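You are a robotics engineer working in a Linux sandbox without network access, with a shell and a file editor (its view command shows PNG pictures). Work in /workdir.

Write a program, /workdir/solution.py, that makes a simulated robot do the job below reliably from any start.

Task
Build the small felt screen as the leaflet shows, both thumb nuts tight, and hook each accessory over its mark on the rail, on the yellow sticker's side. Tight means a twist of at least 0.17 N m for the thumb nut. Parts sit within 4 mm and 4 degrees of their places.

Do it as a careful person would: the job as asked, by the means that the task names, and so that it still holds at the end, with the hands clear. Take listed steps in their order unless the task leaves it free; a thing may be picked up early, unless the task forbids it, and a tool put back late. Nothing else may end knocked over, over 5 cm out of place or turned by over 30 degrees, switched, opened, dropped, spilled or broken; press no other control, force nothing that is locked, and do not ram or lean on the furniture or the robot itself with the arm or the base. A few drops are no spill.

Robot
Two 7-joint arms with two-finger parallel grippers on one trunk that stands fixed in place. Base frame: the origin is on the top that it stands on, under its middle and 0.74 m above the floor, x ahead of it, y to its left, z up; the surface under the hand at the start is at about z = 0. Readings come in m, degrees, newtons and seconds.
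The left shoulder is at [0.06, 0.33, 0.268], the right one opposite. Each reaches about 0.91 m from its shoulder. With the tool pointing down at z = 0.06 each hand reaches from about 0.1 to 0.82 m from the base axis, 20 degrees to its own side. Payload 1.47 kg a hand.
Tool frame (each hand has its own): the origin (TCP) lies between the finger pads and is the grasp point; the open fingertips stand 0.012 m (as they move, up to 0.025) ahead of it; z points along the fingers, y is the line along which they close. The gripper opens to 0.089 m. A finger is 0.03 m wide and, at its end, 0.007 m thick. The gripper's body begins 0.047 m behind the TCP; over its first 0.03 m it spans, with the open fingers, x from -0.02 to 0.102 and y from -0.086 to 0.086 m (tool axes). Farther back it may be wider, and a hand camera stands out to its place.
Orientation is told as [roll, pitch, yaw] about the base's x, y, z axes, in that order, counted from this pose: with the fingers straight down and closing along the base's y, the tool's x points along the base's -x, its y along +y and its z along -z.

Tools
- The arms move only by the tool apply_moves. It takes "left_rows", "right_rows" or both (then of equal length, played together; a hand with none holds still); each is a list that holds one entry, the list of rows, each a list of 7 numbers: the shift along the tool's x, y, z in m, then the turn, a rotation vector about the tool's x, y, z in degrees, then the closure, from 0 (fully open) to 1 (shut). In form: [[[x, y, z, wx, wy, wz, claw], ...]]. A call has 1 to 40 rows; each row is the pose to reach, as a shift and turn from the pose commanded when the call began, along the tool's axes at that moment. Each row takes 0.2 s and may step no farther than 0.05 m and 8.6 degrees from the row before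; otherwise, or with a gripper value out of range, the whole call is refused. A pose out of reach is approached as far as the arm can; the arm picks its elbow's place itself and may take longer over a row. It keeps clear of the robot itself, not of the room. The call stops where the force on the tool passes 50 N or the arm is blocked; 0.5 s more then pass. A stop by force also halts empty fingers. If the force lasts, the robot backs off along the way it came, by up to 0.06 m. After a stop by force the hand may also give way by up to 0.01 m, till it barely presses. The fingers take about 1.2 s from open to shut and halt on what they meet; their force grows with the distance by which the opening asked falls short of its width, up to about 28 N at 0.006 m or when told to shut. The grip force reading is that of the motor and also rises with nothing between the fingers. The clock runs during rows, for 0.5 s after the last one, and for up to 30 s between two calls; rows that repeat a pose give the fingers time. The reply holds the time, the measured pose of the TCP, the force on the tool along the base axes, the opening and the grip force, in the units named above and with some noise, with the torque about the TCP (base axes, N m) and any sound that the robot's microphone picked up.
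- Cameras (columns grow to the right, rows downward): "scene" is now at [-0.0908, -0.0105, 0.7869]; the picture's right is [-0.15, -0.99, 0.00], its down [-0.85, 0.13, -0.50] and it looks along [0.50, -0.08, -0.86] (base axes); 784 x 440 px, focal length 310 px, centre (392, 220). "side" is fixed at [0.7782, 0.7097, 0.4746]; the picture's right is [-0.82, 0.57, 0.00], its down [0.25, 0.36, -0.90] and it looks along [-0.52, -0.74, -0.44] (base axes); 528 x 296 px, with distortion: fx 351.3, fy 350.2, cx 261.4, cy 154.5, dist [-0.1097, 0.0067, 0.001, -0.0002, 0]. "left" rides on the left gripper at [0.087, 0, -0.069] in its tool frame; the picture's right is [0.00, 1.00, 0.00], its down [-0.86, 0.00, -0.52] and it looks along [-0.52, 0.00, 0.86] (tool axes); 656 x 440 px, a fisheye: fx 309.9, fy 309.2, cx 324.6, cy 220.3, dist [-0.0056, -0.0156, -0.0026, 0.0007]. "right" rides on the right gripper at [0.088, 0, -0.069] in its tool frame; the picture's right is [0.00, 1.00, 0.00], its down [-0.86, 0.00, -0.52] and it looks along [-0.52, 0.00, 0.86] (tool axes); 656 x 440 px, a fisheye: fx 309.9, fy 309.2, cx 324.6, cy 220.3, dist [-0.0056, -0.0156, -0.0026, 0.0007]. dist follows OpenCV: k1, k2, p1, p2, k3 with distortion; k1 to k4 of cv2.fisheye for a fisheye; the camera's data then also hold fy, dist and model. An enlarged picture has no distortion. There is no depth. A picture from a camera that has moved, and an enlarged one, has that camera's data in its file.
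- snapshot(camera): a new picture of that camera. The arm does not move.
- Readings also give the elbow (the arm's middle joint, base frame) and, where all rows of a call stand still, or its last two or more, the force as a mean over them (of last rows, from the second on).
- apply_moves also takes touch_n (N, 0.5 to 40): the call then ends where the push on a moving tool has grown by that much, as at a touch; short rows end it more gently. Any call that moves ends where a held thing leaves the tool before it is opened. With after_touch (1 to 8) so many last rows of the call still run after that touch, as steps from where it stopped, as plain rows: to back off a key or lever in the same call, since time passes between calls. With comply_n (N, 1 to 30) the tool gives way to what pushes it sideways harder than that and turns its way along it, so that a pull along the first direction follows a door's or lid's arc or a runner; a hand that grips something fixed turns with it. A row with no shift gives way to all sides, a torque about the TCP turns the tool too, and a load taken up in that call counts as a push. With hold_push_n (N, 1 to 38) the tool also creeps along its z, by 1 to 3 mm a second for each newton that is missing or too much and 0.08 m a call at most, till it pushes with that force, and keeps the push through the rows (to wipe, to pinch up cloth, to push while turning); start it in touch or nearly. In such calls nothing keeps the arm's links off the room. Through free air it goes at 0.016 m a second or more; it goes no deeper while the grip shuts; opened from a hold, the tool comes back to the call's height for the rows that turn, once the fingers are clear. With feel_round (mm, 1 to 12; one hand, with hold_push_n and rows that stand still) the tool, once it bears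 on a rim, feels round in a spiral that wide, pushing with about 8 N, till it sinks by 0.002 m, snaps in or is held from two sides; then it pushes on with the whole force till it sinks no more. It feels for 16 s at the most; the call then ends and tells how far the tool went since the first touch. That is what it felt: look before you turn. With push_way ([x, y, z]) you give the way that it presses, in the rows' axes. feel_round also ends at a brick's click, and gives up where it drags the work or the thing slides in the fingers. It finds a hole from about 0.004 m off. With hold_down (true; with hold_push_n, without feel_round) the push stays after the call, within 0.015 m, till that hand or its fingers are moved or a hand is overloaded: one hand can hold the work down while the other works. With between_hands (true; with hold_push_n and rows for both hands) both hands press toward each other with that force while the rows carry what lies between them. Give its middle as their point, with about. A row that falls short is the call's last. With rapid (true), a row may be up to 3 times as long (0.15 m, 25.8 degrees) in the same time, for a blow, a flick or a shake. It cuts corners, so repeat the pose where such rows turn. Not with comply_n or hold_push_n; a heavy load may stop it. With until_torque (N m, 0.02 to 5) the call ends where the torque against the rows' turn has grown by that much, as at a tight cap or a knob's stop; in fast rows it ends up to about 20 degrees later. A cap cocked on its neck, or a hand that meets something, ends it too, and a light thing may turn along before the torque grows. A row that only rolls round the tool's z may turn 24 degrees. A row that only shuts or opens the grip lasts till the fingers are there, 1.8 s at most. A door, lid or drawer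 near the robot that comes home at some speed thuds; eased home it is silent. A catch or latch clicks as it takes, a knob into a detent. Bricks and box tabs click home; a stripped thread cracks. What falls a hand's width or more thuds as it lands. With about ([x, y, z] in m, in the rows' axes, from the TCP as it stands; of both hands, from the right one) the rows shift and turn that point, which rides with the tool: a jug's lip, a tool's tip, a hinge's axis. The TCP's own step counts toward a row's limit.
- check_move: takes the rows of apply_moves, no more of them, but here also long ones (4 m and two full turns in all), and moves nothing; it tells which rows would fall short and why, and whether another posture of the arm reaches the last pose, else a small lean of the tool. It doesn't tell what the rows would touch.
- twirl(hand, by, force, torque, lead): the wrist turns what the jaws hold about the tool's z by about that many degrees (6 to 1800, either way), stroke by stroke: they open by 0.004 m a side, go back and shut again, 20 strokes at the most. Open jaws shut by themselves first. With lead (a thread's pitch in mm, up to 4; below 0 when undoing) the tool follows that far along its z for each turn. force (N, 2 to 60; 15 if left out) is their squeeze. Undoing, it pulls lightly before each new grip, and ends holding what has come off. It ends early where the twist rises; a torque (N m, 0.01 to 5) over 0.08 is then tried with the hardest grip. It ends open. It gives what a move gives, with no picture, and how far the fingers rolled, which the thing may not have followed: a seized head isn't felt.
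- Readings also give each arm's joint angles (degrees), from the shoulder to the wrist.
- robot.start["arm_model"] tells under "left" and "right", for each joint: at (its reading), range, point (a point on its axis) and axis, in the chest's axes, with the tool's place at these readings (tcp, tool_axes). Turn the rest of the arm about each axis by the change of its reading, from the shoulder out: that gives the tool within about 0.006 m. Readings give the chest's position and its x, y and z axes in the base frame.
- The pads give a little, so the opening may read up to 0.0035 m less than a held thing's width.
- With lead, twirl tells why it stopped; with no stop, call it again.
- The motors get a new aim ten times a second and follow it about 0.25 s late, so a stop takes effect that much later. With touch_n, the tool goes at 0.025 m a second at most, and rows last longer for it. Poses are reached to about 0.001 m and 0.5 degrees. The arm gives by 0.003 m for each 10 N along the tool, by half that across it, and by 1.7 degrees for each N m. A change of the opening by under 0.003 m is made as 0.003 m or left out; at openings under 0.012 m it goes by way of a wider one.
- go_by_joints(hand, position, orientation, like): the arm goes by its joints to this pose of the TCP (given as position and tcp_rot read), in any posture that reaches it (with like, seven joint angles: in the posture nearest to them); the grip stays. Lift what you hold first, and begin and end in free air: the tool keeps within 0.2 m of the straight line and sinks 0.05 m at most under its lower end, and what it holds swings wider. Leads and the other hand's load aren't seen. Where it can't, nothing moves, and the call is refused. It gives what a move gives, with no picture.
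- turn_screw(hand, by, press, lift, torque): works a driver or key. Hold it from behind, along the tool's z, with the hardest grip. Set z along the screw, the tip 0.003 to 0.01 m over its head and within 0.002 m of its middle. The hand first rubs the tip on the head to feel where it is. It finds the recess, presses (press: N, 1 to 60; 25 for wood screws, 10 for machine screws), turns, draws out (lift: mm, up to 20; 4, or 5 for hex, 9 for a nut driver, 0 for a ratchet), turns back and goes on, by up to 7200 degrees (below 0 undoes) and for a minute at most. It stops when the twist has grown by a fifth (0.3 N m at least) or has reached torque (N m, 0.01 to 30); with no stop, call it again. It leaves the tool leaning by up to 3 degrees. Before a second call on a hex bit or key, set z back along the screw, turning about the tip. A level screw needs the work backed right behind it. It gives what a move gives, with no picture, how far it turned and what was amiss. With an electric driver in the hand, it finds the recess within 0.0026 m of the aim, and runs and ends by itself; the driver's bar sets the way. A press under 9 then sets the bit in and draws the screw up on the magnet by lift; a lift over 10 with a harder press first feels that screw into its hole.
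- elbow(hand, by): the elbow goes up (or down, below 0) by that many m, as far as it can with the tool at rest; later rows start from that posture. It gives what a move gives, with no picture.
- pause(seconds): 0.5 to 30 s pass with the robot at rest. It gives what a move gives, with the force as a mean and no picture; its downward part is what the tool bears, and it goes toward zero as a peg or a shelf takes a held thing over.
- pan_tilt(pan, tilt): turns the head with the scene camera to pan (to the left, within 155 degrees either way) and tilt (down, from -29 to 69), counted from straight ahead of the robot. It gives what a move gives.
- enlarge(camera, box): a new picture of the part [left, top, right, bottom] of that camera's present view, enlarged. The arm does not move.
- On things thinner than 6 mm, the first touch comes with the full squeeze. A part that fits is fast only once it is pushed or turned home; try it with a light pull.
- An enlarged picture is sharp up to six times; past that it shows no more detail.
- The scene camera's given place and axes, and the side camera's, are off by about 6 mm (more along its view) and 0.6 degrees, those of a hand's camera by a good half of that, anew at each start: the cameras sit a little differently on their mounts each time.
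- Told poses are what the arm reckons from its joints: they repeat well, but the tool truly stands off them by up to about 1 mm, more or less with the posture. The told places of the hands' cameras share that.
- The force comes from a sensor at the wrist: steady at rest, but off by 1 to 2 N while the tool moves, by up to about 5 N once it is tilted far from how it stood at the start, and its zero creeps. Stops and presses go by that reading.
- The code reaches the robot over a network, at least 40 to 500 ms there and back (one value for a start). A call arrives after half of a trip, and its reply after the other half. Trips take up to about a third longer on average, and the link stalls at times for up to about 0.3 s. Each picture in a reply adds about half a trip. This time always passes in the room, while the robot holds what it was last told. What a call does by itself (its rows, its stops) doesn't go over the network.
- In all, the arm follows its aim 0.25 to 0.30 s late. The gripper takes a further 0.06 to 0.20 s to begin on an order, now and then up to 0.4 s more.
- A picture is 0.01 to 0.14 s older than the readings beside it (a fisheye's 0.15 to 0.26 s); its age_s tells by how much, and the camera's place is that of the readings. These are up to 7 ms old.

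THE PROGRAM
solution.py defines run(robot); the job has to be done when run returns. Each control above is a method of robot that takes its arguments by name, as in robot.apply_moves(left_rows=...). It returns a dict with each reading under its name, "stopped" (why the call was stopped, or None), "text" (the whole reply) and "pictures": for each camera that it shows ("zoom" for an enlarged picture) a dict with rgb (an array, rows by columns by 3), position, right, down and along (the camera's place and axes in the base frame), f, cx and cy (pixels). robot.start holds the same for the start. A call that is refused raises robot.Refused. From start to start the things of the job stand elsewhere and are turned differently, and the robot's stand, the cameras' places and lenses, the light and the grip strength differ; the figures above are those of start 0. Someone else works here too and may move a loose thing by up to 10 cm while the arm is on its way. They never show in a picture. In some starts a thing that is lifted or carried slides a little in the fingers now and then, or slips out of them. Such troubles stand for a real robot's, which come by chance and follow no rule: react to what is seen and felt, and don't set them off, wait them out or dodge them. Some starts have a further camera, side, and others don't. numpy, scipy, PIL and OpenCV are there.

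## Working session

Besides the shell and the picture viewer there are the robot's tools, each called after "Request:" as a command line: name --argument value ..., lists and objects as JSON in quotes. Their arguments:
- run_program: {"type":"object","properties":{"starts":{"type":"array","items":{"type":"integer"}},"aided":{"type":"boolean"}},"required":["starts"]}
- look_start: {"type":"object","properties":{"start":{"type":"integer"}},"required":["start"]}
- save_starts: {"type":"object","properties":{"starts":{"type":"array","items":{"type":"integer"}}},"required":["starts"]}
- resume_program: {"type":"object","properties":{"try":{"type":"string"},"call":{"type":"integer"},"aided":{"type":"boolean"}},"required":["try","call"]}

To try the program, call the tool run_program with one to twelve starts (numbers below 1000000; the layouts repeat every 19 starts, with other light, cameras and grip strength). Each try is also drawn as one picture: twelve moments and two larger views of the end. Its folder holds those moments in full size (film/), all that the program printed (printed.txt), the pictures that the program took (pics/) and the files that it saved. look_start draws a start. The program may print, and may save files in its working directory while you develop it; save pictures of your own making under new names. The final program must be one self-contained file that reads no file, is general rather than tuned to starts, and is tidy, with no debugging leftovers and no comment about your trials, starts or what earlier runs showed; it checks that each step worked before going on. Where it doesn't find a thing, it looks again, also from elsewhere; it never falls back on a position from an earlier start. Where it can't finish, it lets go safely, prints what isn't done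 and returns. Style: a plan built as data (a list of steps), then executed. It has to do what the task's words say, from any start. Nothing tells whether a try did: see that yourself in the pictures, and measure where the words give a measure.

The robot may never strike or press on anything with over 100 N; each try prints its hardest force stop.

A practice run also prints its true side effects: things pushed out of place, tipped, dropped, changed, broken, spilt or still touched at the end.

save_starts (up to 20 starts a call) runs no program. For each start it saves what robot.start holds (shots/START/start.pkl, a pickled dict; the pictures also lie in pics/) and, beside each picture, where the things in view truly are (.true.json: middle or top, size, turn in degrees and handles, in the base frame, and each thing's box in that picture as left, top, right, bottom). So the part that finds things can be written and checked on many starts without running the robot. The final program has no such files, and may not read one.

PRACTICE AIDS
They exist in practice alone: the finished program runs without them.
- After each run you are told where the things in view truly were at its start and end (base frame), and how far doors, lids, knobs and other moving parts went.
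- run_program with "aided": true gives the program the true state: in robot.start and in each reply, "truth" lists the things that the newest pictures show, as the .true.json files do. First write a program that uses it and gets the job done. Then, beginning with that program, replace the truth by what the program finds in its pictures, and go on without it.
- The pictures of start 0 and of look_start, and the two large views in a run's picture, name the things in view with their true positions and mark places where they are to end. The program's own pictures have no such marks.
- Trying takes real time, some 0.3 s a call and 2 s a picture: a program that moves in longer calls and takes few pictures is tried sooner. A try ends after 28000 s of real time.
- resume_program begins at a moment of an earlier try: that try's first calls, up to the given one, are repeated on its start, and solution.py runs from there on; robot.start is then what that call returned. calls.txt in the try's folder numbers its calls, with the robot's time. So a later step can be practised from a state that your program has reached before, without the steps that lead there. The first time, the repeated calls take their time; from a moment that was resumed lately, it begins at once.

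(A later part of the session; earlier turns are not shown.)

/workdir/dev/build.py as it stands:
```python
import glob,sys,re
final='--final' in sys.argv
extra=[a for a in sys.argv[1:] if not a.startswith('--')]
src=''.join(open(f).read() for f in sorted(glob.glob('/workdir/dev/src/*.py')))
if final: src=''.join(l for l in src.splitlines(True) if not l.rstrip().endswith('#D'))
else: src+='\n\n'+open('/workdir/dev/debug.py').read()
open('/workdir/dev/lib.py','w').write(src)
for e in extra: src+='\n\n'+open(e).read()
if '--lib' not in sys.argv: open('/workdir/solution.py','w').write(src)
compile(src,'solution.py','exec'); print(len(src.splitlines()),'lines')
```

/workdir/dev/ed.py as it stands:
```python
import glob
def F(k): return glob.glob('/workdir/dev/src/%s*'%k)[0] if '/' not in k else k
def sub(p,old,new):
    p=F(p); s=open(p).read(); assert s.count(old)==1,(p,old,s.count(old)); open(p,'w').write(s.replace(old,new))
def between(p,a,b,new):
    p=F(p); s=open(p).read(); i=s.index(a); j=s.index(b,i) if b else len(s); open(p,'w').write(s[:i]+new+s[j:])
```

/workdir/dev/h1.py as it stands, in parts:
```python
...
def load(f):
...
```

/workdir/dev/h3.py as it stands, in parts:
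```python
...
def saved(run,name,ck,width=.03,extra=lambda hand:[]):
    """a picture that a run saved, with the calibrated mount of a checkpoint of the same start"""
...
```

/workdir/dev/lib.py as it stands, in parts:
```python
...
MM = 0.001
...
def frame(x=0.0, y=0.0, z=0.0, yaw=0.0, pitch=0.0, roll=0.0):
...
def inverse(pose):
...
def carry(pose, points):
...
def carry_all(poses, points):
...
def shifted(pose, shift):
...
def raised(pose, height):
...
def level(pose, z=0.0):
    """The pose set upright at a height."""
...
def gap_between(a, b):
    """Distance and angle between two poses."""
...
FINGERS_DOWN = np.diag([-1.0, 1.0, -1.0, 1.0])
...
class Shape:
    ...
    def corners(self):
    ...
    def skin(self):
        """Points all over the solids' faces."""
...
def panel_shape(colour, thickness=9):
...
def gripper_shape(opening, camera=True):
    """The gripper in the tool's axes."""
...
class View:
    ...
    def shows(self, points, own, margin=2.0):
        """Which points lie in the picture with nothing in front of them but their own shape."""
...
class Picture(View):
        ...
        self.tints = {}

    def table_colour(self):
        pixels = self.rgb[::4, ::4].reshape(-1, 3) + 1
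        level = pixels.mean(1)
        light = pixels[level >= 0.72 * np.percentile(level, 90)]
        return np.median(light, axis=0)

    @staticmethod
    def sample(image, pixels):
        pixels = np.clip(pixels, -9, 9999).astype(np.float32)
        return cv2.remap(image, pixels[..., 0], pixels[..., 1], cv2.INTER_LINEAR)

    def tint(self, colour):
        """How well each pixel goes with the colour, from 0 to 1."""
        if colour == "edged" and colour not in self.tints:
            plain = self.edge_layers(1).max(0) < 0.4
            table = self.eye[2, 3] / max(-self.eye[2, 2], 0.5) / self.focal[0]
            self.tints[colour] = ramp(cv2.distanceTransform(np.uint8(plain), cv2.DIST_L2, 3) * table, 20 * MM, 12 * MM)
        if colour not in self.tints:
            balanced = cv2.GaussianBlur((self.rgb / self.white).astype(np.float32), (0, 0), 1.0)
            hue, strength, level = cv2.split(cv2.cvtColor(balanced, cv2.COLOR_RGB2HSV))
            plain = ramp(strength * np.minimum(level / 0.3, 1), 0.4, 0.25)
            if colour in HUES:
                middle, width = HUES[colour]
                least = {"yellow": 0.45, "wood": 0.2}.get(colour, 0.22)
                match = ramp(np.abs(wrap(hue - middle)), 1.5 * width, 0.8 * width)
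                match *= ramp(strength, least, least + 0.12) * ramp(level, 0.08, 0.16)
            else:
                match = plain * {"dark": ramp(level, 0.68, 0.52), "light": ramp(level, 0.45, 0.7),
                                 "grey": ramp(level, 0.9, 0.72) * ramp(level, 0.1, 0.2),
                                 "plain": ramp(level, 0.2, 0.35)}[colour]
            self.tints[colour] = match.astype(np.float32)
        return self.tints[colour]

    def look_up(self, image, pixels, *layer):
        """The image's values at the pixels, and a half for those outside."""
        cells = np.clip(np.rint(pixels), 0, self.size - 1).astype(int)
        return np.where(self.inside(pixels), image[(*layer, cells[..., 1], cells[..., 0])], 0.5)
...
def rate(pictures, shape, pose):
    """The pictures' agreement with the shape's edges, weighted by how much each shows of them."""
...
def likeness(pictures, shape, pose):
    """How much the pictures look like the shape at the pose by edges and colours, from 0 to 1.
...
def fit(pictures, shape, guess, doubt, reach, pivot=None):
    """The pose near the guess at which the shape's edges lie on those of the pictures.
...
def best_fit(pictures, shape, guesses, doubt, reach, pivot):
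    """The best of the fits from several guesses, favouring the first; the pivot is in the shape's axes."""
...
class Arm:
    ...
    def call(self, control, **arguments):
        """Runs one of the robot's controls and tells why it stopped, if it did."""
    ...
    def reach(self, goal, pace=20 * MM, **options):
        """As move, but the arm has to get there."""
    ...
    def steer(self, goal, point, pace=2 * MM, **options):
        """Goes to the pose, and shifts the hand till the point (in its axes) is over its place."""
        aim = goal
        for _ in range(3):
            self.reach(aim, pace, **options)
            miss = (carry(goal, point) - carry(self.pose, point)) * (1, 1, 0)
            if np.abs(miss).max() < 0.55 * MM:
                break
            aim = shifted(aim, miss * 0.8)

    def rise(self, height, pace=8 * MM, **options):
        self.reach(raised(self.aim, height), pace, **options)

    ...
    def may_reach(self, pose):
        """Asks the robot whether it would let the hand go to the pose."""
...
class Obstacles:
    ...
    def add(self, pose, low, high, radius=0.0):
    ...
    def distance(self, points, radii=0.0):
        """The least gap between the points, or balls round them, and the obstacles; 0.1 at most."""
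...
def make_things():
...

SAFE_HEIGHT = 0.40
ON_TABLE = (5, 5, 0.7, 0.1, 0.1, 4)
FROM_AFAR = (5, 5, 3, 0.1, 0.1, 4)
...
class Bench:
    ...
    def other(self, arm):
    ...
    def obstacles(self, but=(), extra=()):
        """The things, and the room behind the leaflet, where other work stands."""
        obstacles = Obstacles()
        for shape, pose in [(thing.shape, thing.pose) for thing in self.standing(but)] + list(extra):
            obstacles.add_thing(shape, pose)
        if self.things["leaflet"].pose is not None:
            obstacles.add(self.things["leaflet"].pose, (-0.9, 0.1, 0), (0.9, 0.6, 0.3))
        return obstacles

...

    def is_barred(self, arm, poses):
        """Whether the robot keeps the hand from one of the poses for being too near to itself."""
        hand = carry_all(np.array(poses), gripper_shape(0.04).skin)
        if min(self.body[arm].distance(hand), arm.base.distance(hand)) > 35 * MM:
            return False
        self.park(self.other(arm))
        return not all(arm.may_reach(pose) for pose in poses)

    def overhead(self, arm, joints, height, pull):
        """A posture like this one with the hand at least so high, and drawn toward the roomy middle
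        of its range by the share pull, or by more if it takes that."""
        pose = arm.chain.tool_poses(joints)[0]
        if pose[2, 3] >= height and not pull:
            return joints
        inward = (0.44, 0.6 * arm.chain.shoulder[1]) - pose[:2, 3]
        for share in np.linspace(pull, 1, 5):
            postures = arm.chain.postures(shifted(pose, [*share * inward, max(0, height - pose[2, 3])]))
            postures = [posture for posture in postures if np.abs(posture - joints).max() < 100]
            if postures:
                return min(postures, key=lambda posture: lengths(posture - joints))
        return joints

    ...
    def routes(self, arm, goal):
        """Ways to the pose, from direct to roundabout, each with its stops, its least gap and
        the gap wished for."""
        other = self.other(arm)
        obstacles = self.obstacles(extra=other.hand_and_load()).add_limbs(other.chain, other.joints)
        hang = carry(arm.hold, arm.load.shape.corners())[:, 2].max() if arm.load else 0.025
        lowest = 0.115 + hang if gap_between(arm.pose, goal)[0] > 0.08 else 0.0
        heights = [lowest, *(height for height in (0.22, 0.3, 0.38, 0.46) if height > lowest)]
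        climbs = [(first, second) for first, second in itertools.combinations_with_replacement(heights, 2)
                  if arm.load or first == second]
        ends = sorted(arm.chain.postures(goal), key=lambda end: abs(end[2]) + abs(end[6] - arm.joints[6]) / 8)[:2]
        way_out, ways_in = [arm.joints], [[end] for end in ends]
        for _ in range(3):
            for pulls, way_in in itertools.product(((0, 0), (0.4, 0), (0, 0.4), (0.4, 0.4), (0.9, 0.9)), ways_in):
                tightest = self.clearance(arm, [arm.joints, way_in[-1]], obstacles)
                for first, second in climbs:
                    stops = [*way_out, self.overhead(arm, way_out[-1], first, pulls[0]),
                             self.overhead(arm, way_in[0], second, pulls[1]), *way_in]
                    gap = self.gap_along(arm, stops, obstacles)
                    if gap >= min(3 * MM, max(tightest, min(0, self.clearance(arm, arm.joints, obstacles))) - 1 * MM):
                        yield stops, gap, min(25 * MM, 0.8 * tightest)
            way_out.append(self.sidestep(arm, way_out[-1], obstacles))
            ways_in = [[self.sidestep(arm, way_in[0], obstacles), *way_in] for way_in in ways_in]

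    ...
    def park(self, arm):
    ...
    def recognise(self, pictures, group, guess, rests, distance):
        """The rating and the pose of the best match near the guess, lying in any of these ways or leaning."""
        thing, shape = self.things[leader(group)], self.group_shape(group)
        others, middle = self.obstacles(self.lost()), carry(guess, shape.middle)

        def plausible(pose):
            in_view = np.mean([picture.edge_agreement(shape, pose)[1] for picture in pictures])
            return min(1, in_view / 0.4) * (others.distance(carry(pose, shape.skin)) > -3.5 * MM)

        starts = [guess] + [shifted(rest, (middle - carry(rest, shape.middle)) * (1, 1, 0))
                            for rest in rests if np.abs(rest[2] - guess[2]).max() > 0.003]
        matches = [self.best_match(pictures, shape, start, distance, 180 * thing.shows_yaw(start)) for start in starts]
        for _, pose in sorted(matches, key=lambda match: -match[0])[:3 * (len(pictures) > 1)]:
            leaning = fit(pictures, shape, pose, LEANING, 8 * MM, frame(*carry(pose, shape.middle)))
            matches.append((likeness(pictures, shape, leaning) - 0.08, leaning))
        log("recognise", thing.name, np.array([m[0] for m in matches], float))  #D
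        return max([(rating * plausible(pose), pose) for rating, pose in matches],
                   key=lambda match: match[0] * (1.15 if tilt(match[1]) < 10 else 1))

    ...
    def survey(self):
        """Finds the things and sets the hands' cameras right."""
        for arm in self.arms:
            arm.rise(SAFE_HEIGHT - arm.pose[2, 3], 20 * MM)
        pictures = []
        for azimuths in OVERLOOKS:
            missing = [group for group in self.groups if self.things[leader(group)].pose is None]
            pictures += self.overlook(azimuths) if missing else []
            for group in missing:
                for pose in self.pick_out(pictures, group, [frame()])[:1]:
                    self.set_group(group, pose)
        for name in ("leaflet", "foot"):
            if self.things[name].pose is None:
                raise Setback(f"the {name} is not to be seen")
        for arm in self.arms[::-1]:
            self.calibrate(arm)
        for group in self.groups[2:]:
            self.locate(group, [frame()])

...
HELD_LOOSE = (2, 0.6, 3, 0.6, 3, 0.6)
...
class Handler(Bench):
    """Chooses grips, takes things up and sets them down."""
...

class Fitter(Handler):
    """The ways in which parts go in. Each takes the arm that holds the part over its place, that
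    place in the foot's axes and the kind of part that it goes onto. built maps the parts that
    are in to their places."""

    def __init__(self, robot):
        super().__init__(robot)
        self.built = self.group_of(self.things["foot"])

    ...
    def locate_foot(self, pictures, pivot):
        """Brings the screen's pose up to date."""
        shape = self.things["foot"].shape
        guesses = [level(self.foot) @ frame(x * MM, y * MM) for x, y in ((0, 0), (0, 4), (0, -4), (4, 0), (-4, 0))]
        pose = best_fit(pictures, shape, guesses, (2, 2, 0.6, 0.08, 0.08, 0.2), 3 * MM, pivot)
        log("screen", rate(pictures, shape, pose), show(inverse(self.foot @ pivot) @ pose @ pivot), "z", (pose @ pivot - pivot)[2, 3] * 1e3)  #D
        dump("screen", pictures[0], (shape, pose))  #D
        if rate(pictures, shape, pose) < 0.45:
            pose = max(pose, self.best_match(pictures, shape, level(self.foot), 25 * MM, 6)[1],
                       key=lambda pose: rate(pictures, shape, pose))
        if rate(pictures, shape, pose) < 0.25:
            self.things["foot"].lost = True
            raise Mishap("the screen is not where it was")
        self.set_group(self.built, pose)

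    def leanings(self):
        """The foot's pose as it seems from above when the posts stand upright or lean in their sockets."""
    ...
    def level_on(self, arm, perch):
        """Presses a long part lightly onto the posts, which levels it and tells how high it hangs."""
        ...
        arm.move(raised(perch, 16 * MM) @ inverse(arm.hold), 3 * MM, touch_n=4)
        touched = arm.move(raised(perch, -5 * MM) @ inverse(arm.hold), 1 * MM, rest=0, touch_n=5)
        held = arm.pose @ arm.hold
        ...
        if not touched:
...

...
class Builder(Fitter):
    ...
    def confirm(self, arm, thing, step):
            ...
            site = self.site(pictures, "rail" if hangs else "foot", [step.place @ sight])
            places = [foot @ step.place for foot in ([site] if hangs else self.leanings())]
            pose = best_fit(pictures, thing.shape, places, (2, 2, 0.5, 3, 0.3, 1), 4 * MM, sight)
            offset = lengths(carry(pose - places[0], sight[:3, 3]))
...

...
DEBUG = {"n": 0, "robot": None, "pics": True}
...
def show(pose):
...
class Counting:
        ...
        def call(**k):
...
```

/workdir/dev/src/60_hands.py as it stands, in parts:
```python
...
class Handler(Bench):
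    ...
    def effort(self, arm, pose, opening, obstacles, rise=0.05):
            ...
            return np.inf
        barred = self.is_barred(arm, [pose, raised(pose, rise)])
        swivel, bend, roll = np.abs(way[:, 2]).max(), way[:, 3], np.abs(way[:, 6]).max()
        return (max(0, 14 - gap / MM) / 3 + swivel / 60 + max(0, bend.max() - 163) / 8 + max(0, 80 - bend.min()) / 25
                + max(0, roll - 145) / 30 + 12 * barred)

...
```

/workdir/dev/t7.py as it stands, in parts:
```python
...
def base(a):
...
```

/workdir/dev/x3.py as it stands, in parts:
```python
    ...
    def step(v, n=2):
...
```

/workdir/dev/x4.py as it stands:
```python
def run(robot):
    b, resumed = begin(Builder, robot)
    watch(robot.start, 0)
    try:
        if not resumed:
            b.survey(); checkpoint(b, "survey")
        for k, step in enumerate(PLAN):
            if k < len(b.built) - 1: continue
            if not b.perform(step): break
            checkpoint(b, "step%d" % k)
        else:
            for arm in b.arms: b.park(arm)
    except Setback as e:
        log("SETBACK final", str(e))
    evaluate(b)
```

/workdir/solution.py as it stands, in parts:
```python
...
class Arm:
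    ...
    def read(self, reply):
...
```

Request:
run_program --starts '[59,49,60]'

```text
start 59: the program ran to its end; ended at 11 s after 6 calls; force stops 0; side effects: none; picture: runs/042_start59/film.png
truly, at the start (base frame, m): screen foot middle [0.403, -0.203, 0.016], turned -45.0 degrees; grooved post middle [0.605, -0.539, 0.101], turned -63.0 degrees; grooved post middle [0.667, -0.507, 0.101], turned -63.0 degrees; grey felt panel middle [0.694, -0.354, 0.045], turned 41.0 degrees; blue felt panel middle [0.662, -0.318, 0.045], turned 41.0 degrees; top rail middle [0.35, -0.395, 0.007], turned -17.0 degrees; pen cup middle [0.288, 0.092, 0.047], turned 113.0 degrees; card pocket middle [0.17, -0.289, 0.034], turned 41.0 degrees; clip dish middle [0.116, 0.04, 0.027], turned 55.0 degrees; headset hook middle [0.167, 0.185, 0.037], turned 128.0 degrees; thumb nut middle [0.507, -0.09, 0.011], turned -130.0 degrees; thumb nut middle [0.157, -0.068, 0.011], turned -84.0 degrees; leaflet middle [0.631, 0.011, 0.133], turned -47.0 degrees; panel holder middle [0.678, -0.336, 0.014], turned -49.0 degrees; post holder middle [0.636, -0.523, 0.014], turned -63.0 degrees
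truly, at the end (base frame, m): screen foot middle [0.403, -0.203, 0.016], turned -45.0 degrees; grooved post middle [0.605, -0.539, 0.101], turned -63.0 degrees; grooved post middle [0.667, -0.507, 0.101], turned -63.0 degrees; grey felt panel middle [0.694, -0.354, 0.045], turned 41.0 degrees; blue felt panel middle [0.662, -0.318, 0.045], turned 41.0 degrees; top rail middle [0.35, -0.395, 0.007], turned -17.0 degrees; pen cup middle [0.288, 0.092, 0.047], turned 113.0 degrees; card pocket middle [0.17, -0.289, 0.034], turned 41.0 degrees; clip dish middle [0.116, 0.04, 0.027], turned 55.0 degrees; headset hook middle [0.167, 0.185, 0.037], turned 128.0 degrees; thumb nut middle [0.507, -0.09, 0.011], turned -130.0 degrees; thumb nut middle [0.157, -0.068, 0.011], turned -84.0 degrees; leaflet middle [0.631, 0.011, 0.133], turned -47.0 degrees
right [  87.  -38.  -53.  103.  -30.  101. -145.] [0.0939, -0.4891, 0.517] 2.6
   None [  37.  -18.  -25.  105.   -8.   92. -167.] [0.0369, -0.375, 0.5607] [ 0.444 -0.291  0.4  ] 6.7 t: 6.7 | left_position: [0.3907, 0.0299, 0.4003] | left_tcp_rot: [0.0, 0.0, 0.1] | left_force: [-0.2, -0.2, 0.1] | left_torque: [0.02, -0.04, 0.0] | left_width:
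   None [  37.  -18.  -25.  105.   -8.   92. -167.] [0.0369, -0.375, 0.5607] [ 0.444 -0.291  0.4  ] 8.0 t: 8.0 | left_position: [0.3907, 0.0298, 0.4002] | left_tcp_rot: [0.0, 0.0, 0.1] | left_force: [-0.3, -0.1, 0.1] | left_torque: [0.02, -0.05, 0.0] | left_width:
left [-22.  59. 123.  88. -55. 118. -95.] [0.2949, 0.3779, 0.445] 4.8
   None [ -64.   12.  116.   93.  -11.   92. -128.] [0.1201, 0.345, 0.5592] [0.39 0.03 0.4 ] 10.0 t: 10.0 | left_position: [0.3904, 0.0295, 0.4004] | left_tcp_rot: [0.0, 0.0, 0.1] | left_force: [-0.2, -0.2, 0.2] | left_torque: [0.02, -0.03, 0.0] | left_width
   None [ -64.   12.  115.   93.  -11.   92. -128.] [0.1199, 0.346, 0.559] [0.391 0.03  0.4  ] 11.2 t: 11.2 | left_position: [0.3907, 0.0299, 0.4002] | left_tcp_rot: [0.0, 0.0, 0.1] | left_force: [-0.4, -0.2, 0.0] | left_torque: [0.04, -0.05, 0.0] | left_width

start 49: the program ran to its end; ended at 8 s after 6 calls; force stops 0; side effects: none; picture: runs/042_start49/film.png
truly, at the start (base frame, m): screen foot middle [0.371, -0.044, 0.016], turned -91.0 degrees; grooved post middle [0.227, -0.447, 0.101], turned -56.0 degrees; grooved post middle [0.285, -0.407, 0.101], turned -56.0 degrees; grey felt panel middle [0.502, -0.338, 0.045], turned 22.0 degrees; blue felt panel middle [0.484, -0.294, 0.045], turned 22.0 degrees; top rail middle [0.499, 0.052, 0.007], turned 81.0 degrees; pen cup middle [0.214, 0.353, 0.047], turned -88.0 degrees; card pocket middle [0.342, 0.219, 0.034], turned 137.0 degrees; clip dish middle [0.517, 0.292, 0.027], turned -123.0 degrees; headset hook middle [0.228, -0.096, 0.037], turned -123.0 degrees; thumb nut middle [0.086, 0.129, 0.011], turned -158.0 degrees; thumb nut middle [0.325, 0.305, 0.011], turned -59.0 degrees;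 panel holder middle [0.493, -0.316, 0.014], turned -68.0 degrees; post holder middle [0.256, -0.427, 0.014], turned -56.0 degrees; leaflet middle [0.656, 0.007, 0.133], turned -89.0 degrees; leaflet middle [0.896, -0.29, 0.133], turned 90.0 degrees
truly, at the end (base frame, m): screen foot middle [0.371, -0.044, 0.016], turned -91.0 degrees; grooved post middle [0.227, -0.447, 0.101], turned -56.0 degrees; grooved post middle [0.285, -0.407, 0.101], turned -56.0 degrees; grey felt panel middle [0.502, -0.338, 0.045], turned 22.0 degrees; blue felt panel middle [0.484, -0.294, 0.045], turned 22.0 degrees; top rail middle [0.499, 0.052, 0.007], turned 81.0 degrees; pen cup middle [0.214, 0.353, 0.047], turned -88.0 degrees; card pocket middle [0.342, 0.219, 0.034], turned 137.0 degrees; clip dish middle [0.517, 0.292, 0.027], turned -123.0 degrees; headset hook middle [0.228, -0.096, 0.037], turned -123.0 degrees; thumb nut middle [0.086, 0.129, 0.011], turned -158.0 degrees; thumb nut middle [0.325, 0.305, 0.011], turned -59.0 degrees; panel holder middle [0.493, -0.316, 0.014], turned -68.0 degrees; leaflet middle [0.656, 0.007, 0.133], turned -89.0 degrees
right [ -80.   26.  104.   89.  -26.   97. -159.] [0.13, -0.4391, 0.5361] 2.6
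   None [ -88.   15.  101.   90.  -14.   93. -168.] [0.1139, -0.3922, 0.554] [ 0.523 -0.322  0.4  ] 5.3 t: 5.3 | left_position: [0.3828, 0.0831, 0.3997] | left_tcp_rot: [-0.1, -0.1, -0.1] | left_force: [-0.1, -0.1, -0.1] | left_torque: [0.01, -0.01, -0.01] | left_
   None [ -97.    8.  104.   90.   -7.   91. -173.] [0.108, -0.362, 0.5599] [ 0.523 -0.322  0.4  ] 6.4 t: 6.4 | left_position: [0.3828, 0.0832, 0.3997] | left_tcp_rot: [-0.1, -0.1, -0.1] | left_force: [0.0, -0.1, 0.0] | left_torque: [0.01, 0.01, -0.01] | left_wid
left [  42.  -12.   -4.  102.   -1.   90. -142.] [0.0531, 0.341, 0.5651] 4.2
   None [  42.  -12.   -4.  102.   -1.   90. -142.] [0.0532, 0.3408, 0.5649] [0.383 0.083 0.4  ] 7.3 t: 7.3 | left_position: [0.3827, 0.0832, 0.3997] | left_tcp_rot: [-0.1, -0.1, -0.1] | left_force: [-0.1, -0.2, 0.0] | left_torque: [0.02, -0.01, -0.01] | left_w
   None [  42.  -12.   -4.  102.   -1.   90. -142.] [0.0532, 0.3408, 0.5649] [0.383 0.083 0.4  ] 8.2 t: 8.2 | left_position: [0.3827, 0.0832, 0.3997] | left_tcp_rot: [-0.1, -0.1, -0.1] | left_force: [-0.1, -0.1, -0.3] | left_torque: [0.01, 0.01, -0.01] | left_w

start 60: the program ran to its end; ended at 10 s after 6 calls; force stops 0; side effects: none; picture: runs/042_start60/film.png
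truly, at the start (base frame, m): screen foot middle [0.28, -0.033, 0.016], turned -94.0 degrees; grooved post middle [0.359, -0.45, 0.101], turned -59.0 degrees; grooved post middle [0.419, -0.415, 0.101], turned -59.0 degrees; grey felt panel middle [0.305, -0.294, 0.045], turned -1.0 degrees; blue felt panel middle [0.306, -0.246, 0.045], turned -1.0 degrees; top rail middle [0.433, -0.036, 0.007], turned -91.0 degrees; pen cup middle [0.4, 0.192, 0.047], turned -36.0 degrees; card pocket middle [0.532, 0.366, 0.034], turned -173.0 degrees; clip dish middle [0.4, 0.388, 0.027], turned 157.0 degrees; headset hook middle [0.505, 0.02, 0.037], turned 11.0 degrees; thumb nut middle [0.145, 0.288, 0.011], turned 39.0 degrees; thumb nut middle [0.136, 0.096, 0.011], turned -179.0 degrees; panel holder middle [0.305, -0.27, 0.014], turned -91.0 degrees; leaflet middle [0.644, -0.006, 0.133], turned -88.0 degrees; post holder middle [0.389, -0.433, 0.014], turned -59.0 degrees
truly, at the end (base frame, m): screen foot middle [0.28, -0.033, 0.016], turned -94.0 degrees; grooved post middle [0.359, -0.45, 0.101], turned -59.0 degrees; grooved post middle [0.419, -0.415, 0.101], turned -59.0 degrees; grey felt panel middle [0.305, -0.294, 0.045], turned -1.0 degrees; blue felt panel middle [0.306, -0.246, 0.045], turned -1.0 degrees; top rail middle [0.433, -0.036, 0.007], turned -91.0 degrees; pen cup middle [0.4, 0.192, 0.047], turned -36.0 degrees; card pocket middle [0.532, 0.366, 0.034], turned -173.0 degrees; clip dish middle [0.4, 0.388, 0.027], turned 157.0 degrees; headset hook middle [0.505, 0.02, 0.037], turned 11.0 degrees; thumb nut middle [0.145, 0.288, 0.011], turned 39.0 degrees; thumb nut middle [0.136, 0.096, 0.011], turned -179.0 degrees; panel holder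 middle [0.305, -0.27, 0.014], turned -91.0 degrees; leaflet middle [0.644, -0.006, 0.133], turned -88.0 degrees
right [  95.  -29.  -58.   99.  -25.   97. -142.] [0.115, -0.445, 0.5369] 2.9
   None [  64.  -16.  -40.  101.  -10.   92. -155.] [0.072, -0.3811, 0.5609] [ 0.456 -0.218  0.4  ] 6.3 t: 6.3 | left_position: [0.3747, 0.1153, 0.4004] | left_tcp_rot: [-0.3, 0.2, 0.3] | left_force: [-0.1, -0.1, -0.1] | left_torque: [0.01, -0.02, 0.01] | left_wid
   None [  64.  -16.  -40.  100.  -10.   92. -155.] [0.072, -0.3811, 0.5609] [ 0.456 -0.219  0.401] 7.4 t: 7.4 | left_position: [0.3747, 0.1153, 0.4004] | left_tcp_rot: [-0.3, 0.2, 0.3] | left_force: [-0.2, -0.1, 0.0] | left_torque: [0.02, -0.02, 0.01] | left_widt
left [  60.  -19.  -20.  106.   -6.   91. -139.] [0.052, 0.3801, 0.5609] 4.8
   None [  60.  -19.  -20.  106.   -6.   91. -139.] [0.052, 0.3801, 0.5609] [0.375 0.115 0.4  ] 8.5 t: 8.5 | left_position: [0.3747, 0.1153, 0.4004] | left_tcp_rot: [-0.3, 0.2, 0.3] | left_force: [-0.2, -0.2, -0.1] | left_torque: [0.02, -0.02, 0.01] | left_wid
   None [  60.  -19.  -20.  106.   -6.   91. -139.] [0.052, 0.3801, 0.5609] [0.375 0.115 0.4  ] 9.6 t: 9.6 | left_position: [0.3747, 0.1153, 0.4004] | left_tcp_rot: [-0.3, 0.2, 0.3] | left_force: [-0.1, -0.1, -0.1] | left_torque: [0.02, -0.01, 0.01] | left_wid
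```

```bash
cd /workdir/dev; cp -r src src_v4; python3 - <<'E'
from ed import *
sub('50','''            arm.rise(SAFE_HEIGHT - arm.pose[2, 3], 20 * MM)
''','''            arm.rise(SAFE_HEIGHT - arm.pose[2, 3], 20 * MM)
            arm.call("elbow", hand=arm.side, by=0.3)
''')
sub('50','''        hang = carry(arm.hold, arm.load.shape.corners())''','''        if self.things["leaflet"].pose is None:
            obstacles.add(frame(), (0.25, -1.2, 0), (1.2, 1.2, TALLEST))
        hang = carry(arm.hold, arm.load.shape.corners())''')
sub('50','''(-0.9, 0.1, 0), (0.9, 0.6, 0.3))''','''(-0.9, 0.1, 0), (0.9, 0.6, TALLEST))''')
sub('50','''SAFE_HEIGHT = 0.40
''','''SAFE_HEIGHT, TALLEST = 0.40, 0.30
''')
between('50','    def is_barred(','    def overhead(','''    def crowding(self, arm, poses):
        """What speaks against poses near the robot itself: much if it keeps the hand from one of them."""
        hand = carry_all(np.array(poses), gripper_shape(0.04).skin)
        lacking = 35 * MM - min(self.body[arm].distance(hand), arm.base.distance(hand))
        if lacking < 0:
            return 0.0
        self.park(self.other(arm))
        return lacking / (12 * MM) + 12 * (not all(arm.may_reach(pose) for pose in poses))

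''')
sub('60','''        barred = self.is_barred(arm, [pose, raised(pose, rise)])
''','')
sub('60','''+ max(0, roll - 145) / 30 + 12 * barred)''','''+ max(0, roll - 145) / 30 + self.crowding(arm, [pose, raised(pose, rise)]))''')
sub('50','''            matches.append((likeness(pictures, shape, leaning) - 0.08, leaning))
''','''            skin = carry(leaning, shape.skin)
            if skin[:, 2].min() > -2.5 * MM and min(skin[:, 2].min(), others.distance(skin)) < 2.5 * MM:
                matches.append((likeness(pictures, shape, leaning) - 0.08, leaning))
''')
between('40','        aim = goal\n        for _ in range(3):','    def rise(','''        aim = goal
        for enough in (0.55, 0.55, 0.7, 0.85, 1.0, 1.2, 1.4):
            self.reach(aim, pace, **options)
            miss = (carry(goal, point) - carry(self.pose, point)) * (1, 1, 0)
            if np.abs(miss).max() < enough * MM:
                break
            aim = shifted(aim, miss * 0.7)

''')
sub('70','''raised(perch, -5 * MM) @ inverse(arm.hold), 1 * MM''','''raised(perch, -10 * MM) @ inverse(arm.hold), 1 * MM''')
sub('70','''        guesses = [level(self.foot) @ frame(x * MM, y * MM) for x, y in ((0, 0), (0, 4), (0, -4), (4, 0), (-4, 0))]
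        pose = best_fit(pictures, shape, guesses, (2, 2, 0.6, 0.08, 0.08, 0.2), 3 * MM, pivot)
''','''        pose = best_fit(pictures, shape, spread(level(self.foot), "y"), (2, 2, 0.6, 0.08, 0.08, 0.2), 3 * MM, pivot)
        pose = best_fit(pictures, shape, spread(pose, "x"), (2, 0.3, 0.3, 0.05, 0.05, 0.1), 3 * MM, pivot)
''')
sub('70','''class Fitter(Handler):''','''def spread(pose, axis):
    """The pose and two more to either side of it, for a fit that might else settle on the wrong edges."""
    return [pose @ frame(**{axis: shift * MM}) for shift in (0, 4, -4)]


class Fitter(Handler):''')
sub('70','''            places = [foot @ step.place for foot in ([site] if hangs else self.leanings())]
''','''            places = spread(site @ step.place, "x") if hangs else [foot @ step.place for foot in self.leanings()]
''')
E
grep -n "spread" src/*.py; sed -n '/def check_hold/,/arm.hold = inverse(arm.pose) @ pose/p' src/60_hands.py
```

```text
src/30_vision.py:250:    spread = max(0.3 * reach, 0.15 * MM, 0.3 * picture.pixel_size(pose[:3, 3]))
src/30_vision.py:251:    weight = np.sqrt(distinct / (1 + (offset / spread) ** 2) * 2 / np.maximum(company, 3)) / spread
src/70_job.py:15:def spread(pose, axis):
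src/70_job.py:36:        pose = best_fit(pictures, shape, spread(level(self.foot), "y"), (2, 2, 0.6, 0.08, 0.08, 0.2), 3 * MM, pivot)
src/70_job.py:37:        pose = best_fit(pictures, shape, spread(pose, "x"), (2, 0.3, 0.3, 0.05, 0.05, 0.1), 3 * MM, pivot)
src/70_job.py:382:            places = spread(site @ step.place, "x") if hangs else [foot @ step.place for foot in self.leanings()]
    def check_hold(self, arm, pictures):
        """Measures how the load sits in the fingers; it may have slid down or swung in them.

        A panel is squashed by the grip and seen edge on, so only its sideways place shows.
        """
        thing, held, pinch = arm.load, arm.pose @ arm.hold, arm.pose @ frame(z=0.015)

        def sag(pose):
            return np.abs(carry(pose - held, thing.shape.corners())[:, 2]).max()

        if "panel" in thing.name:
            shape, pose = panel_shape("plain", min(arm.width / MM, 9)), held
            shape.members = thing.shape.members
        else:
            shape = thing.shape
            poses = [fit(pictures, shape, raised(held, -drop * MM), HELD_LOOSE, 2.5 * MM, pinch) for drop in (0, 4, 8, 12)]
            pose = max(poses, key=lambda pose: rate(pictures, shape, pose) - 8 * sag(pose))
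        loose = pose  #D
        if sag(pose) < 2 * MM:
            pose = fit(pictures, shape, held, HELD_FAST, 2.5 * MM, pinch)
        else: log("NOTE slide", thing.name, arm.reply.get("t", 0) - DEBUG["lifted"], show(inverse(held) @ pose), off_truth(thing, pose))  #D
        log("hold", rate(pictures, shape, pose), show(inverse(held) @ pose), "sag", sag(loose) * 1e3, off_truth(thing, pose).lower() if "panel" in thing.name else off_truth(thing, pose))  #D
        for picture in pictures: dump("hold", picture, (shape, pose))  #D
        arm.hold = inverse(arm.pose) @ pose
```

```bash
cd /workdir/dev; python3 - <<'E'
from ed import *
between('60','    def check_hold(','        loose = pose  #D','''    @staticmethod
    def check_hold(arm, pictures):
        """Measures how the load sits in the fingers; it may have slid down or swung in them.

        A panel is squashed by the grip and seen edge on, so only its sideways place shows.
        """
        thing, held, pinch = arm.load, arm.pose @ arm.hold, arm.pose @ frame(z=0.015)
        shape, pose = thing.shape, held

        def sag(pose):
            return np.abs(carry(pose - held, thing.shape.corners())[:, 2]).max()

        def score(pose):
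            return rate(pictures, shape, pose) - 8 * sag(pose) - 0.15 * (gap_between(pose, held)[1] > 3)

        if "panel" in thing.name:
            shape = panel_shape("plain", min(arm.width / MM, 9))
            shape.members = thing.shape.members
        else:
            guesses = [raised(held, -drop * MM) for drop in (0, 4, 8, 12)]
            guesses += [pinch @ frame(pitch=swing) @ inverse(pinch) @ held for swing in (4, -4, 8, -8, 12, -12)]
            pose = max((fit(pictures, shape, guess, HELD_LOOSE, 2.5 * MM, pinch) for guess in guesses), key=score)
''')
sub('60','''        if sag(pose) < 2 * MM:
''','''        if sag(pose) < 2 * MM and gap_between(pose, held)[1] < 3:
''')
E
python3 build.py x4.py; cat h3.py; grep -n -E "enlarge|snapshot" ../runs/041_start74/calls.txt | sed -n 1,200p | awk -F: '$1>255 && $1<310' | cut -c1-150; ls ../runs/041_start74/pics | sed -n 1,200p | awk -F_ '$1>255 && $1<310' | tr '\n' ' '
```

```text
2324 lines
import sys,pickle,glob; sys.path.insert(0,'/workdir/dev')
import lib
from lib import *
lib.log=lambda *a,**k:None
def unstash(f):
    out=[]
    with open(f,'rb') as h:
        while True:
            try: d=pickle.load(h)
            except EOFError: return out
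            hand=[(gripper_shape(round(d.get('width',.0888),3),camera=False),d['hand'])]
            d['pic']=Picture(d['data'],d['eye'],lambda hand=hand:hand); out.append(d)
def sheet(ims,cols,size,name='/workdir/dev/t.png'):
    ims=[cv2.resize(i,(size,int(size*i.shape[0]/i.shape[1])),interpolation=cv2.INTER_AREA) for i in ims]
    h=max(i.shape[0] for i in ims); ims=[np.pad(i,((0,h-i.shape[0]),(0,0),(0,0))) for i in ims]
    while len(ims)%cols: ims.append(ims[0]*0)
    cv2.imwrite(name,np.vstack([np.hstack(ims[i:i+cols]) for i in range(0,len(ims),cols)]))
import json
def saved(run,name,ck,width=.03,extra=lambda hand:[]):
    """a picture that a run saved, with the calibrated mount of a checkpoint of the same start"""
    side=0 if len(name.split('_'))<3 and not name.endswith('left') else 1
    data=json.load(open('/workdir/runs/%s/pics/%s.json'%(run,name))); data['rgb']=cv2.imread('/workdir/runs/%s/pics/%s.png'%(run,name))[:,:,::-1]
    s=('right','left')[side]; told=inverse(read_pose(ck['start'],s))@camera_pose(ck['start']['pictures'][s])
    hand=camera_pose(data)@inverse(told)
    p=Picture(data,hand@ck['arms'][side]['mount'],lambda:[(gripper_shape(width,camera=False),hand)]+extra(hand)); p.hand=hand
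    return p
264:264 405.8 s enlarge
265:265 405.9 s snapshot
268:268 410.5 s enlarge
269:269 410.6 s snapshot
285:285 480.0 s enlarge
286:286 480.1 s snapshot
288:288 482.8 s enlarge
289:289 482.9 s snapshot
304:304 554.9 s snapshot
265_zoom.json 265_zoom.png 266_right.json 266_right.png 270_zoom.json 270_zoom.png 271_right.json 271_right.png 279_zoom.json 279_zoom.png 280_right.json 280_right.png 287_zoom.json 287_zoom.png 290_zoom.json 290_zoom.png 301_zoom.json 301_zoom.png 302_right.json 302_right.png 305_zoom.json 305_zoom.png 306_right.json 306_right.png 
```

```bash
cd /workdir/dev; cat > g9.py <<'E'
from h3 import *
import os
ck=pickle.load(open('/workdir/runs/041_start74/ck_step0.pkl','rb'))
names=sorted(os.path.basename(f)[:-5] for f in glob.glob('/workdir/runs/041_start74/pics/*.json'))
names=[n for n in names if 300<=int(n[:3])<=345 and not n.endswith('left')]
for n in names:
    p=saved('041_start74',n,ck,.02); print(n,show(p.hand))
E
python3 g9.py
```

```text
301_zoom (332.2 -110.8 209.8 | -179.90 0.08 -88.37)
302_right (332.2 -110.9 209.8 | -179.90 0.08 -88.37)
305_zoom (332.9 -110.5 193.1 | -179.92 0.08 -88.40)
306_right (332.9 -110.4 193.1 | -179.92 0.08 -88.39)
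324_zoom (332.7 -110.1 208.9 | -179.76 -0.11 -88.00)
325_right (332.7 -110.1 208.9 | -179.76 -0.11 -88.00)
327_zoom (333.8 -107.7 191.7 | 179.70 -0.12 -87.49)
328_right (333.8 -107.7 191.7 | 179.71 -0.12 -87.49)
345_right (199.5 -95.4 189.6 | 179.89 -0.13 90.86)
```

```bash
cd /workdir/dev; cat > g9.py <<'E'
from h3 import *
import time
lib.dump=lambda *a:None; lib.off_truth=lambda *a:""; lib.DEBUG["lifted"]=0
lib.log=lambda *a,**k:print(*[np.round(x,2) if isinstance(x,float) else x for x in a])
ck=pickle.load(open('/workdir/runs/041_start74/ck_step0.pkl','rb'))
T=make_things(); post=T['first post']
class A: pass
for names,z in ((('301_zoom','302_right'),0),(('305_zoom','306_right'),0),(('324_zoom','325_right'),0),(('327_zoom','328_right'),0),(('345_right',),0)):
    pics=[saved('041_start74',n,ck,.02) for n in names]
    a=A(); a.load=post; a.pose=pics[0].hand; a.width=.0199; a.reply={}
    a.hold=inverse(frame(0,0,.1493)@FINGERS_DOWN)
    t=time.time(); Handler.check_hold(a,pics); print(names,time.time()-t)
E
python3 g9.py
```

```text
hold 0.92 (-0.3 0.0 0.0 | 0.10 -0.13 -0.25) sag 0.91 
('301_zoom', '302_right') 0.39841675758361816
hold 0.93 (-0.3 0.1 0.1 | 0.11 -0.09 -0.22) sag 0.57 
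('305_zoom', '306_right') 0.4242727756500244
NOTE slide first post 0 (-18.8 -0.6 3.5 | -0.16 8.02 -0.02) 
hold 0.89 (-18.8 -0.6 3.5 | -0.16 8.02 -0.02) sag 5.38 
('324_zoom', '325_right') 0.36840295791625977
NOTE slide first post 0 (-16.9 -0.6 3.8 | -0.19 7.04 -0.14) 
hold 0.94 (-16.9 -0.6 3.8 | -0.19 7.04 -0.14) sag 5.49 
('327_zoom', '328_right') 0.37274694442749023
NOTE slide first post 0 (-15.2 0.5 1.7 | 0.26 6.44 -1.00) 
hold 0.84 (-15.2 0.5 1.7 | 0.26 6.44 -1.00) sag 3.23 
('345_right',) 0.19410085678100586
```

```bash
cd /workdir/dev; cat build.py; python3 mock.py 2 12 2>&1 | tail -8 | cut -c1-200; python3 build.py --final; cd ..; python3 -c "import ast;ast.parse(open('solution.py').read())"; grep -n -E "log\(|dump\(|DEBUG|#D|stash|open\(" solution.py; awk 'length>120' solution.py | wc -l
```

```text
import glob,sys,re
final='--final' in sys.argv
extra=[a for a in sys.argv[1:] if not a.startswith('--')]
src=''.join(open(f).read() for f in sorted(glob.glob('/workdir/dev/src/*.py')))
if final: src=''.join(l for l in src.splitlines(True) if not l.rstrip().endswith('#D'))
else: src+='\n\n'+open('/workdir/dev/debug.py').read()
open('/workdir/dev/lib.py','w').write(src)
for e in extra: src+='\n\n'+open(e).read()
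if '--lib' not in sys.argv: open('/workdir/solution.py','w').write(src)
compile(src,'solution.py','exec'); print(len(src.splitlines()),'lines')
 2 ok  11s 132 por:0.0 por:0.4 par:0.0 par:0.0 rar:0.6 nur:0.9 nur:1.4 por:8.1 por:2.1 cur:1.3 hor:3.2 dir:7.1 dir:1.3
12 ok  23s 242 por:0.0 por:0.9 par:0.0 pal:0.0 rar:0.5 nul:0.9 cur:7.5 nur:6.5 nur:0.9 pol:1.5 cul:1.3 hol:2.2 dir:2.3
2147 lines
652:    count = max(2, int(np.log(reach / (0.5 * MM)) / np.log(1.6)) + 1)
8
```

```bash
cd /workdir/dev; python3 build.py --lib >/dev/null; python3 mock.py > /tmp/new.txt 2>&1; mv src src_new; cp -r src_v4 src; python3 build.py --lib >/dev/null; python3 mock.py > /tmp/old.txt 2>&1; rm -r src; mv src_new src; python3 build.py --lib; paste -d'\n' /tmp/old.txt /tmp/new.txt | cut -c1-170
```

```text
2307 lines
 0 ok   5s 30 por:0.0 por:0.0 par:0.0 par:0.0 ral:0.5 nur:0.9 nul:1.5 por:1.5 cul:1.3 hol:1.5 dir:3.3
 0 ok   4s 34 por:0.0 por:0.0 par:0.0 par:0.0 ral:0.5 nur:0.9 nul:1.5 por:2.4 cul:1.3 hol:1.5 dil:4.6
 1 ok   4s 68 por:0.9 por:1.0 par:0.1 par:0.0 rar:0.5 nur:0.9 nur:0.9 por:1.7 cur:1.3 hor:1.6 dir:3.7
 1 ok   4s 68 por:0.9 por:1.0 par:0.1 par:0.0 rar:0.5 nur:0.9 nur:0.9 por:1.7 cur:1.3 hor:1.6 dir:3.7
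 2 ok  12s 110 por:0.0 por:0.4 par:0.0 par:0.0 rar:0.6 nur:0.9 nur:1.4 por:6.9 cur:1.3 hor:2.5 dir:6.0 dir:1.3
 2 ok  11s 132 por:0.0 por:0.4 par:0.0 par:0.0 rar:0.6 nur:0.9 nur:1.4 por:8.1 por:2.1 cur:1.3 hor:3.2 dir:7.1 dir:1.3
 3 ok  11s 88 por:0.0 por:0.0 pal:0.5 par:4.2 ral:0.5 nur:1.4 nul:10. nur:1.0 pol:1.5 cul:1.3 hol:1.6 dil:1.3
 3 ok  11s 88 por:0.0 por:0.0 pal:0.5 par:4.2 ral:0.5 nur:1.6 nul:11. nur:0.9 pol:1.5 cul:1.3 hol:1.6 dil:1.3
 4 ok   7s 72 por:0.0 por:1.0 par:0.0 par:0.0 ral:0.5 nur:0.9 nul:0.9 pol:6.2 cur:1.5 hol:1.4 dil:1.7
 4 ok   7s 76 por:0.0 por:1.0 par:0.0 par:0.0 ral:0.5 nur:0.9 nul:0.9 pol:7.1 cur:1.5 hol:1.4 dil:1.7
 5 ok   7s ['post holder'] por:0.0 por:0.3 par:0.0 par:0.0 rar:2.9 nur:0.9 nul:0.9 pol:1.5 cul:1.3 hol:1.8 dil:6.1 dil:1.3
 5 ok   6s ['post holder'] por:0.0 por:0.3 par:0.0 par:0.0 rar:2.9 nur:0.9 nul:0.9 pol:1.5 cul:1.3 hol:1.8 dir:6.7 dil:1.3
 6 ok   7s 156 por:0.0 por:1.0 par:0.0 par:0.0 rar:0.5 nur:0.9 nul:4.0 nur:0.9 pol:1.5 cul:2.3 hor:1.5 dir:1.3
 6 ok   7s 156 por:0.0 por:1.0 par:0.0 par:0.0 rar:0.5 nur:0.9 nul:4.0 nur:0.9 pol:1.5 cul:2.3 hor:1.5 dir:1.3
 7 ok   4s 18 por:1.0 por:0.8 par:0.0 par:0.0 rar:0.5 nur:0.9 nul:0.9 por:1.8 cur:1.3 hol:1.6 dir:1.3
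 7 ok   4s 16 por:1.0 por:0.8 par:0.0 par:0.0 rar:0.5 nur:0.9 nul:0.9 por:1.8 cur:1.3 hol:1.6 dir:1.3
 8 ok   4s ['post holder'] por:0.9 por:2.0 par:0.0 pal:0.0 rar:0.5 nul:0.9 nul:1.0 por:1.3 cul:1.3 hol:1.6 dil:3.3
 8 ok   5s ['post holder'] por:0.9 por:3.4 par:0.0 pal:0.0 rar:0.5 nul:0.9 nul:1.4 por:1.3 cul:1.3 hol:1.6 dil:3.3
 9 ok  15s ['post holder'] por:0.0 por:1.0 par:0.0 par:0.0 ral:0.5 nur:0.9 nur:7.4 nur:1.2 por:2.3 cul:1.3 hor:1.4 dil:6.9 dir:1.3
 9 ok  10s ['post holder'] por:0.0 por:1.0 par:0.0 par:0.0 ral:0.5 nur:0.9 nul:7.5 nur:1.9 pol:2.8 cul:1.3 hor:1.4 dil:7.5 dir:1.3
10 ok  14s 88 por:0.8 por:2.0 par:0.0 par:0.0 rar:0.5 nul:0.9 nul:7.0 nur:0.9 por:3.3 cur:1.3 hol:1.3 dil:1.3
10 ok  13s 88 por:0.8 por:2.8 par:0.0 par:0.0 rar:0.5 nul:0.9 nul:7.0 nur:0.9 por:4.1 cur:1.3 hol:1.3 dil:1.3
11 ok   8s 46 por:0.3 por:0.9 par:0.0 par:0.0 rar:0.5 nur:1.6 nul:6.5 nur:0.9 por:1.5 cul:4.5 hol:1.4 dil:1.3
11 ok   9s 70 por:0.3 por:0.9 par:0.0 par:0.0 rar:0.5 nur:1.6 nul:7.2 nur:0.9 por:1.5 cul:5.8 hol:1.4 dil:1.3
12 ok  22s 240 por:0.0 por:0.9 par:0.0 pal:0.0 rar:0.5 nul:0.9 cur:6.5 nur:5.5 nur:0.9 pol:1.5 cul:1.3 hol:1.4 dir:2.3
12 ok  22s 242 por:0.0 por:0.9 par:0.0 pal:0.0 rar:0.5 nul:0.9 cur:7.5 nur:6.5 nur:0.9 pol:1.5 cul:1.3 hol:2.2 dir:2.3
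13 ok   4s 12 por:0.0 por:0.0 par:0.3 par:4.2 rar:0.5 nul:0.9 nur:1.2 pol:1.4 cul:1.3 hol:3.5 dil:5.1
13 ok   6s 114 por:0.0 por:0.0 par:0.3 par:4.2 rar:2.4 nul:0.9 nur:1.2 pol:1.4 cul:1.3 hol:3.5 dil:6.6
14 ok   9s 78 por:0.0 por:0.0 par:0.6 par:0.8 rar:0.5 nur:0.9 nur:5.5 nur:0.9 pol:1.5 cul:4.0 hor:1.6 dil:1.4
14 ok   8s 90 por:0.0 por:0.0 par:0.6 par:0.8 rar:0.5 nur:0.9 nur:6.2 nur:0.9 pol:1.5 cul:5.6 hor:1.6 dil:1.4
15 ok   9s 34 por:0.0 por:0.0 par:0.2 par:0.0 rar:0.5 nul:2.2 nur:3.0 pol:1.4 cul:1.3 hor:1.7 dir:6.7 dir:1.3
15 ok   8s 34 por:0.0 por:0.0 par:0.2 par:0.0 rar:0.5 nul:2.2 nur:3.0 pol:1.4 cul:1.3 hor:1.7 dir:6.7 dir:1.3
16 ok   4s 46 por:0.0 por:0.0 pal:0.1 pal:1.9 ral:0.5 nul:0.9 nul:0.9 por:2.5 cul:1.3 hol:2.0 dil:1.3
16 ok   4s 84 por:0.0 por:0.0 pal:0.1 pal:1.9 ral:0.5 nul:0.9 nul:1.3 por:3.2 cul:1.3 hol:2.0 dil:1.3
17 ok   5s 46 por:0.0 por:0.1 pal:0.0 pal:1.0 ral:0.5 nul:0.9 nur:3.6 por:1.5 cul:1.3 hol:2.4 dil:4.4
17 ok   4s 46 por:0.0 por:0.1 pal:0.0 pal:1.0 ral:0.5 nul:0.9 nur:3.6 por:1.8 cul:1.3 hol:2.4 dil:5.3
18 ok   5s ['post holder'] por:0.1 por:0.9 par:0.0 par:1.0 ral:0.5 nur:0.9 nur:0.9 por:3.4 cul:1.3 hor:1.6 dir:1.3
18 ok   4s ['post holder'] por:0.1 por:0.9 par:0.0 par:1.0 ral:0.5 nur:0.9 nur:0.9 pol:4.2 cul:1.3 hor:1.6 dir:1.3
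```

```bash
cd /workdir/dev; python3 build.py --final
```

```text
2147 lines
```

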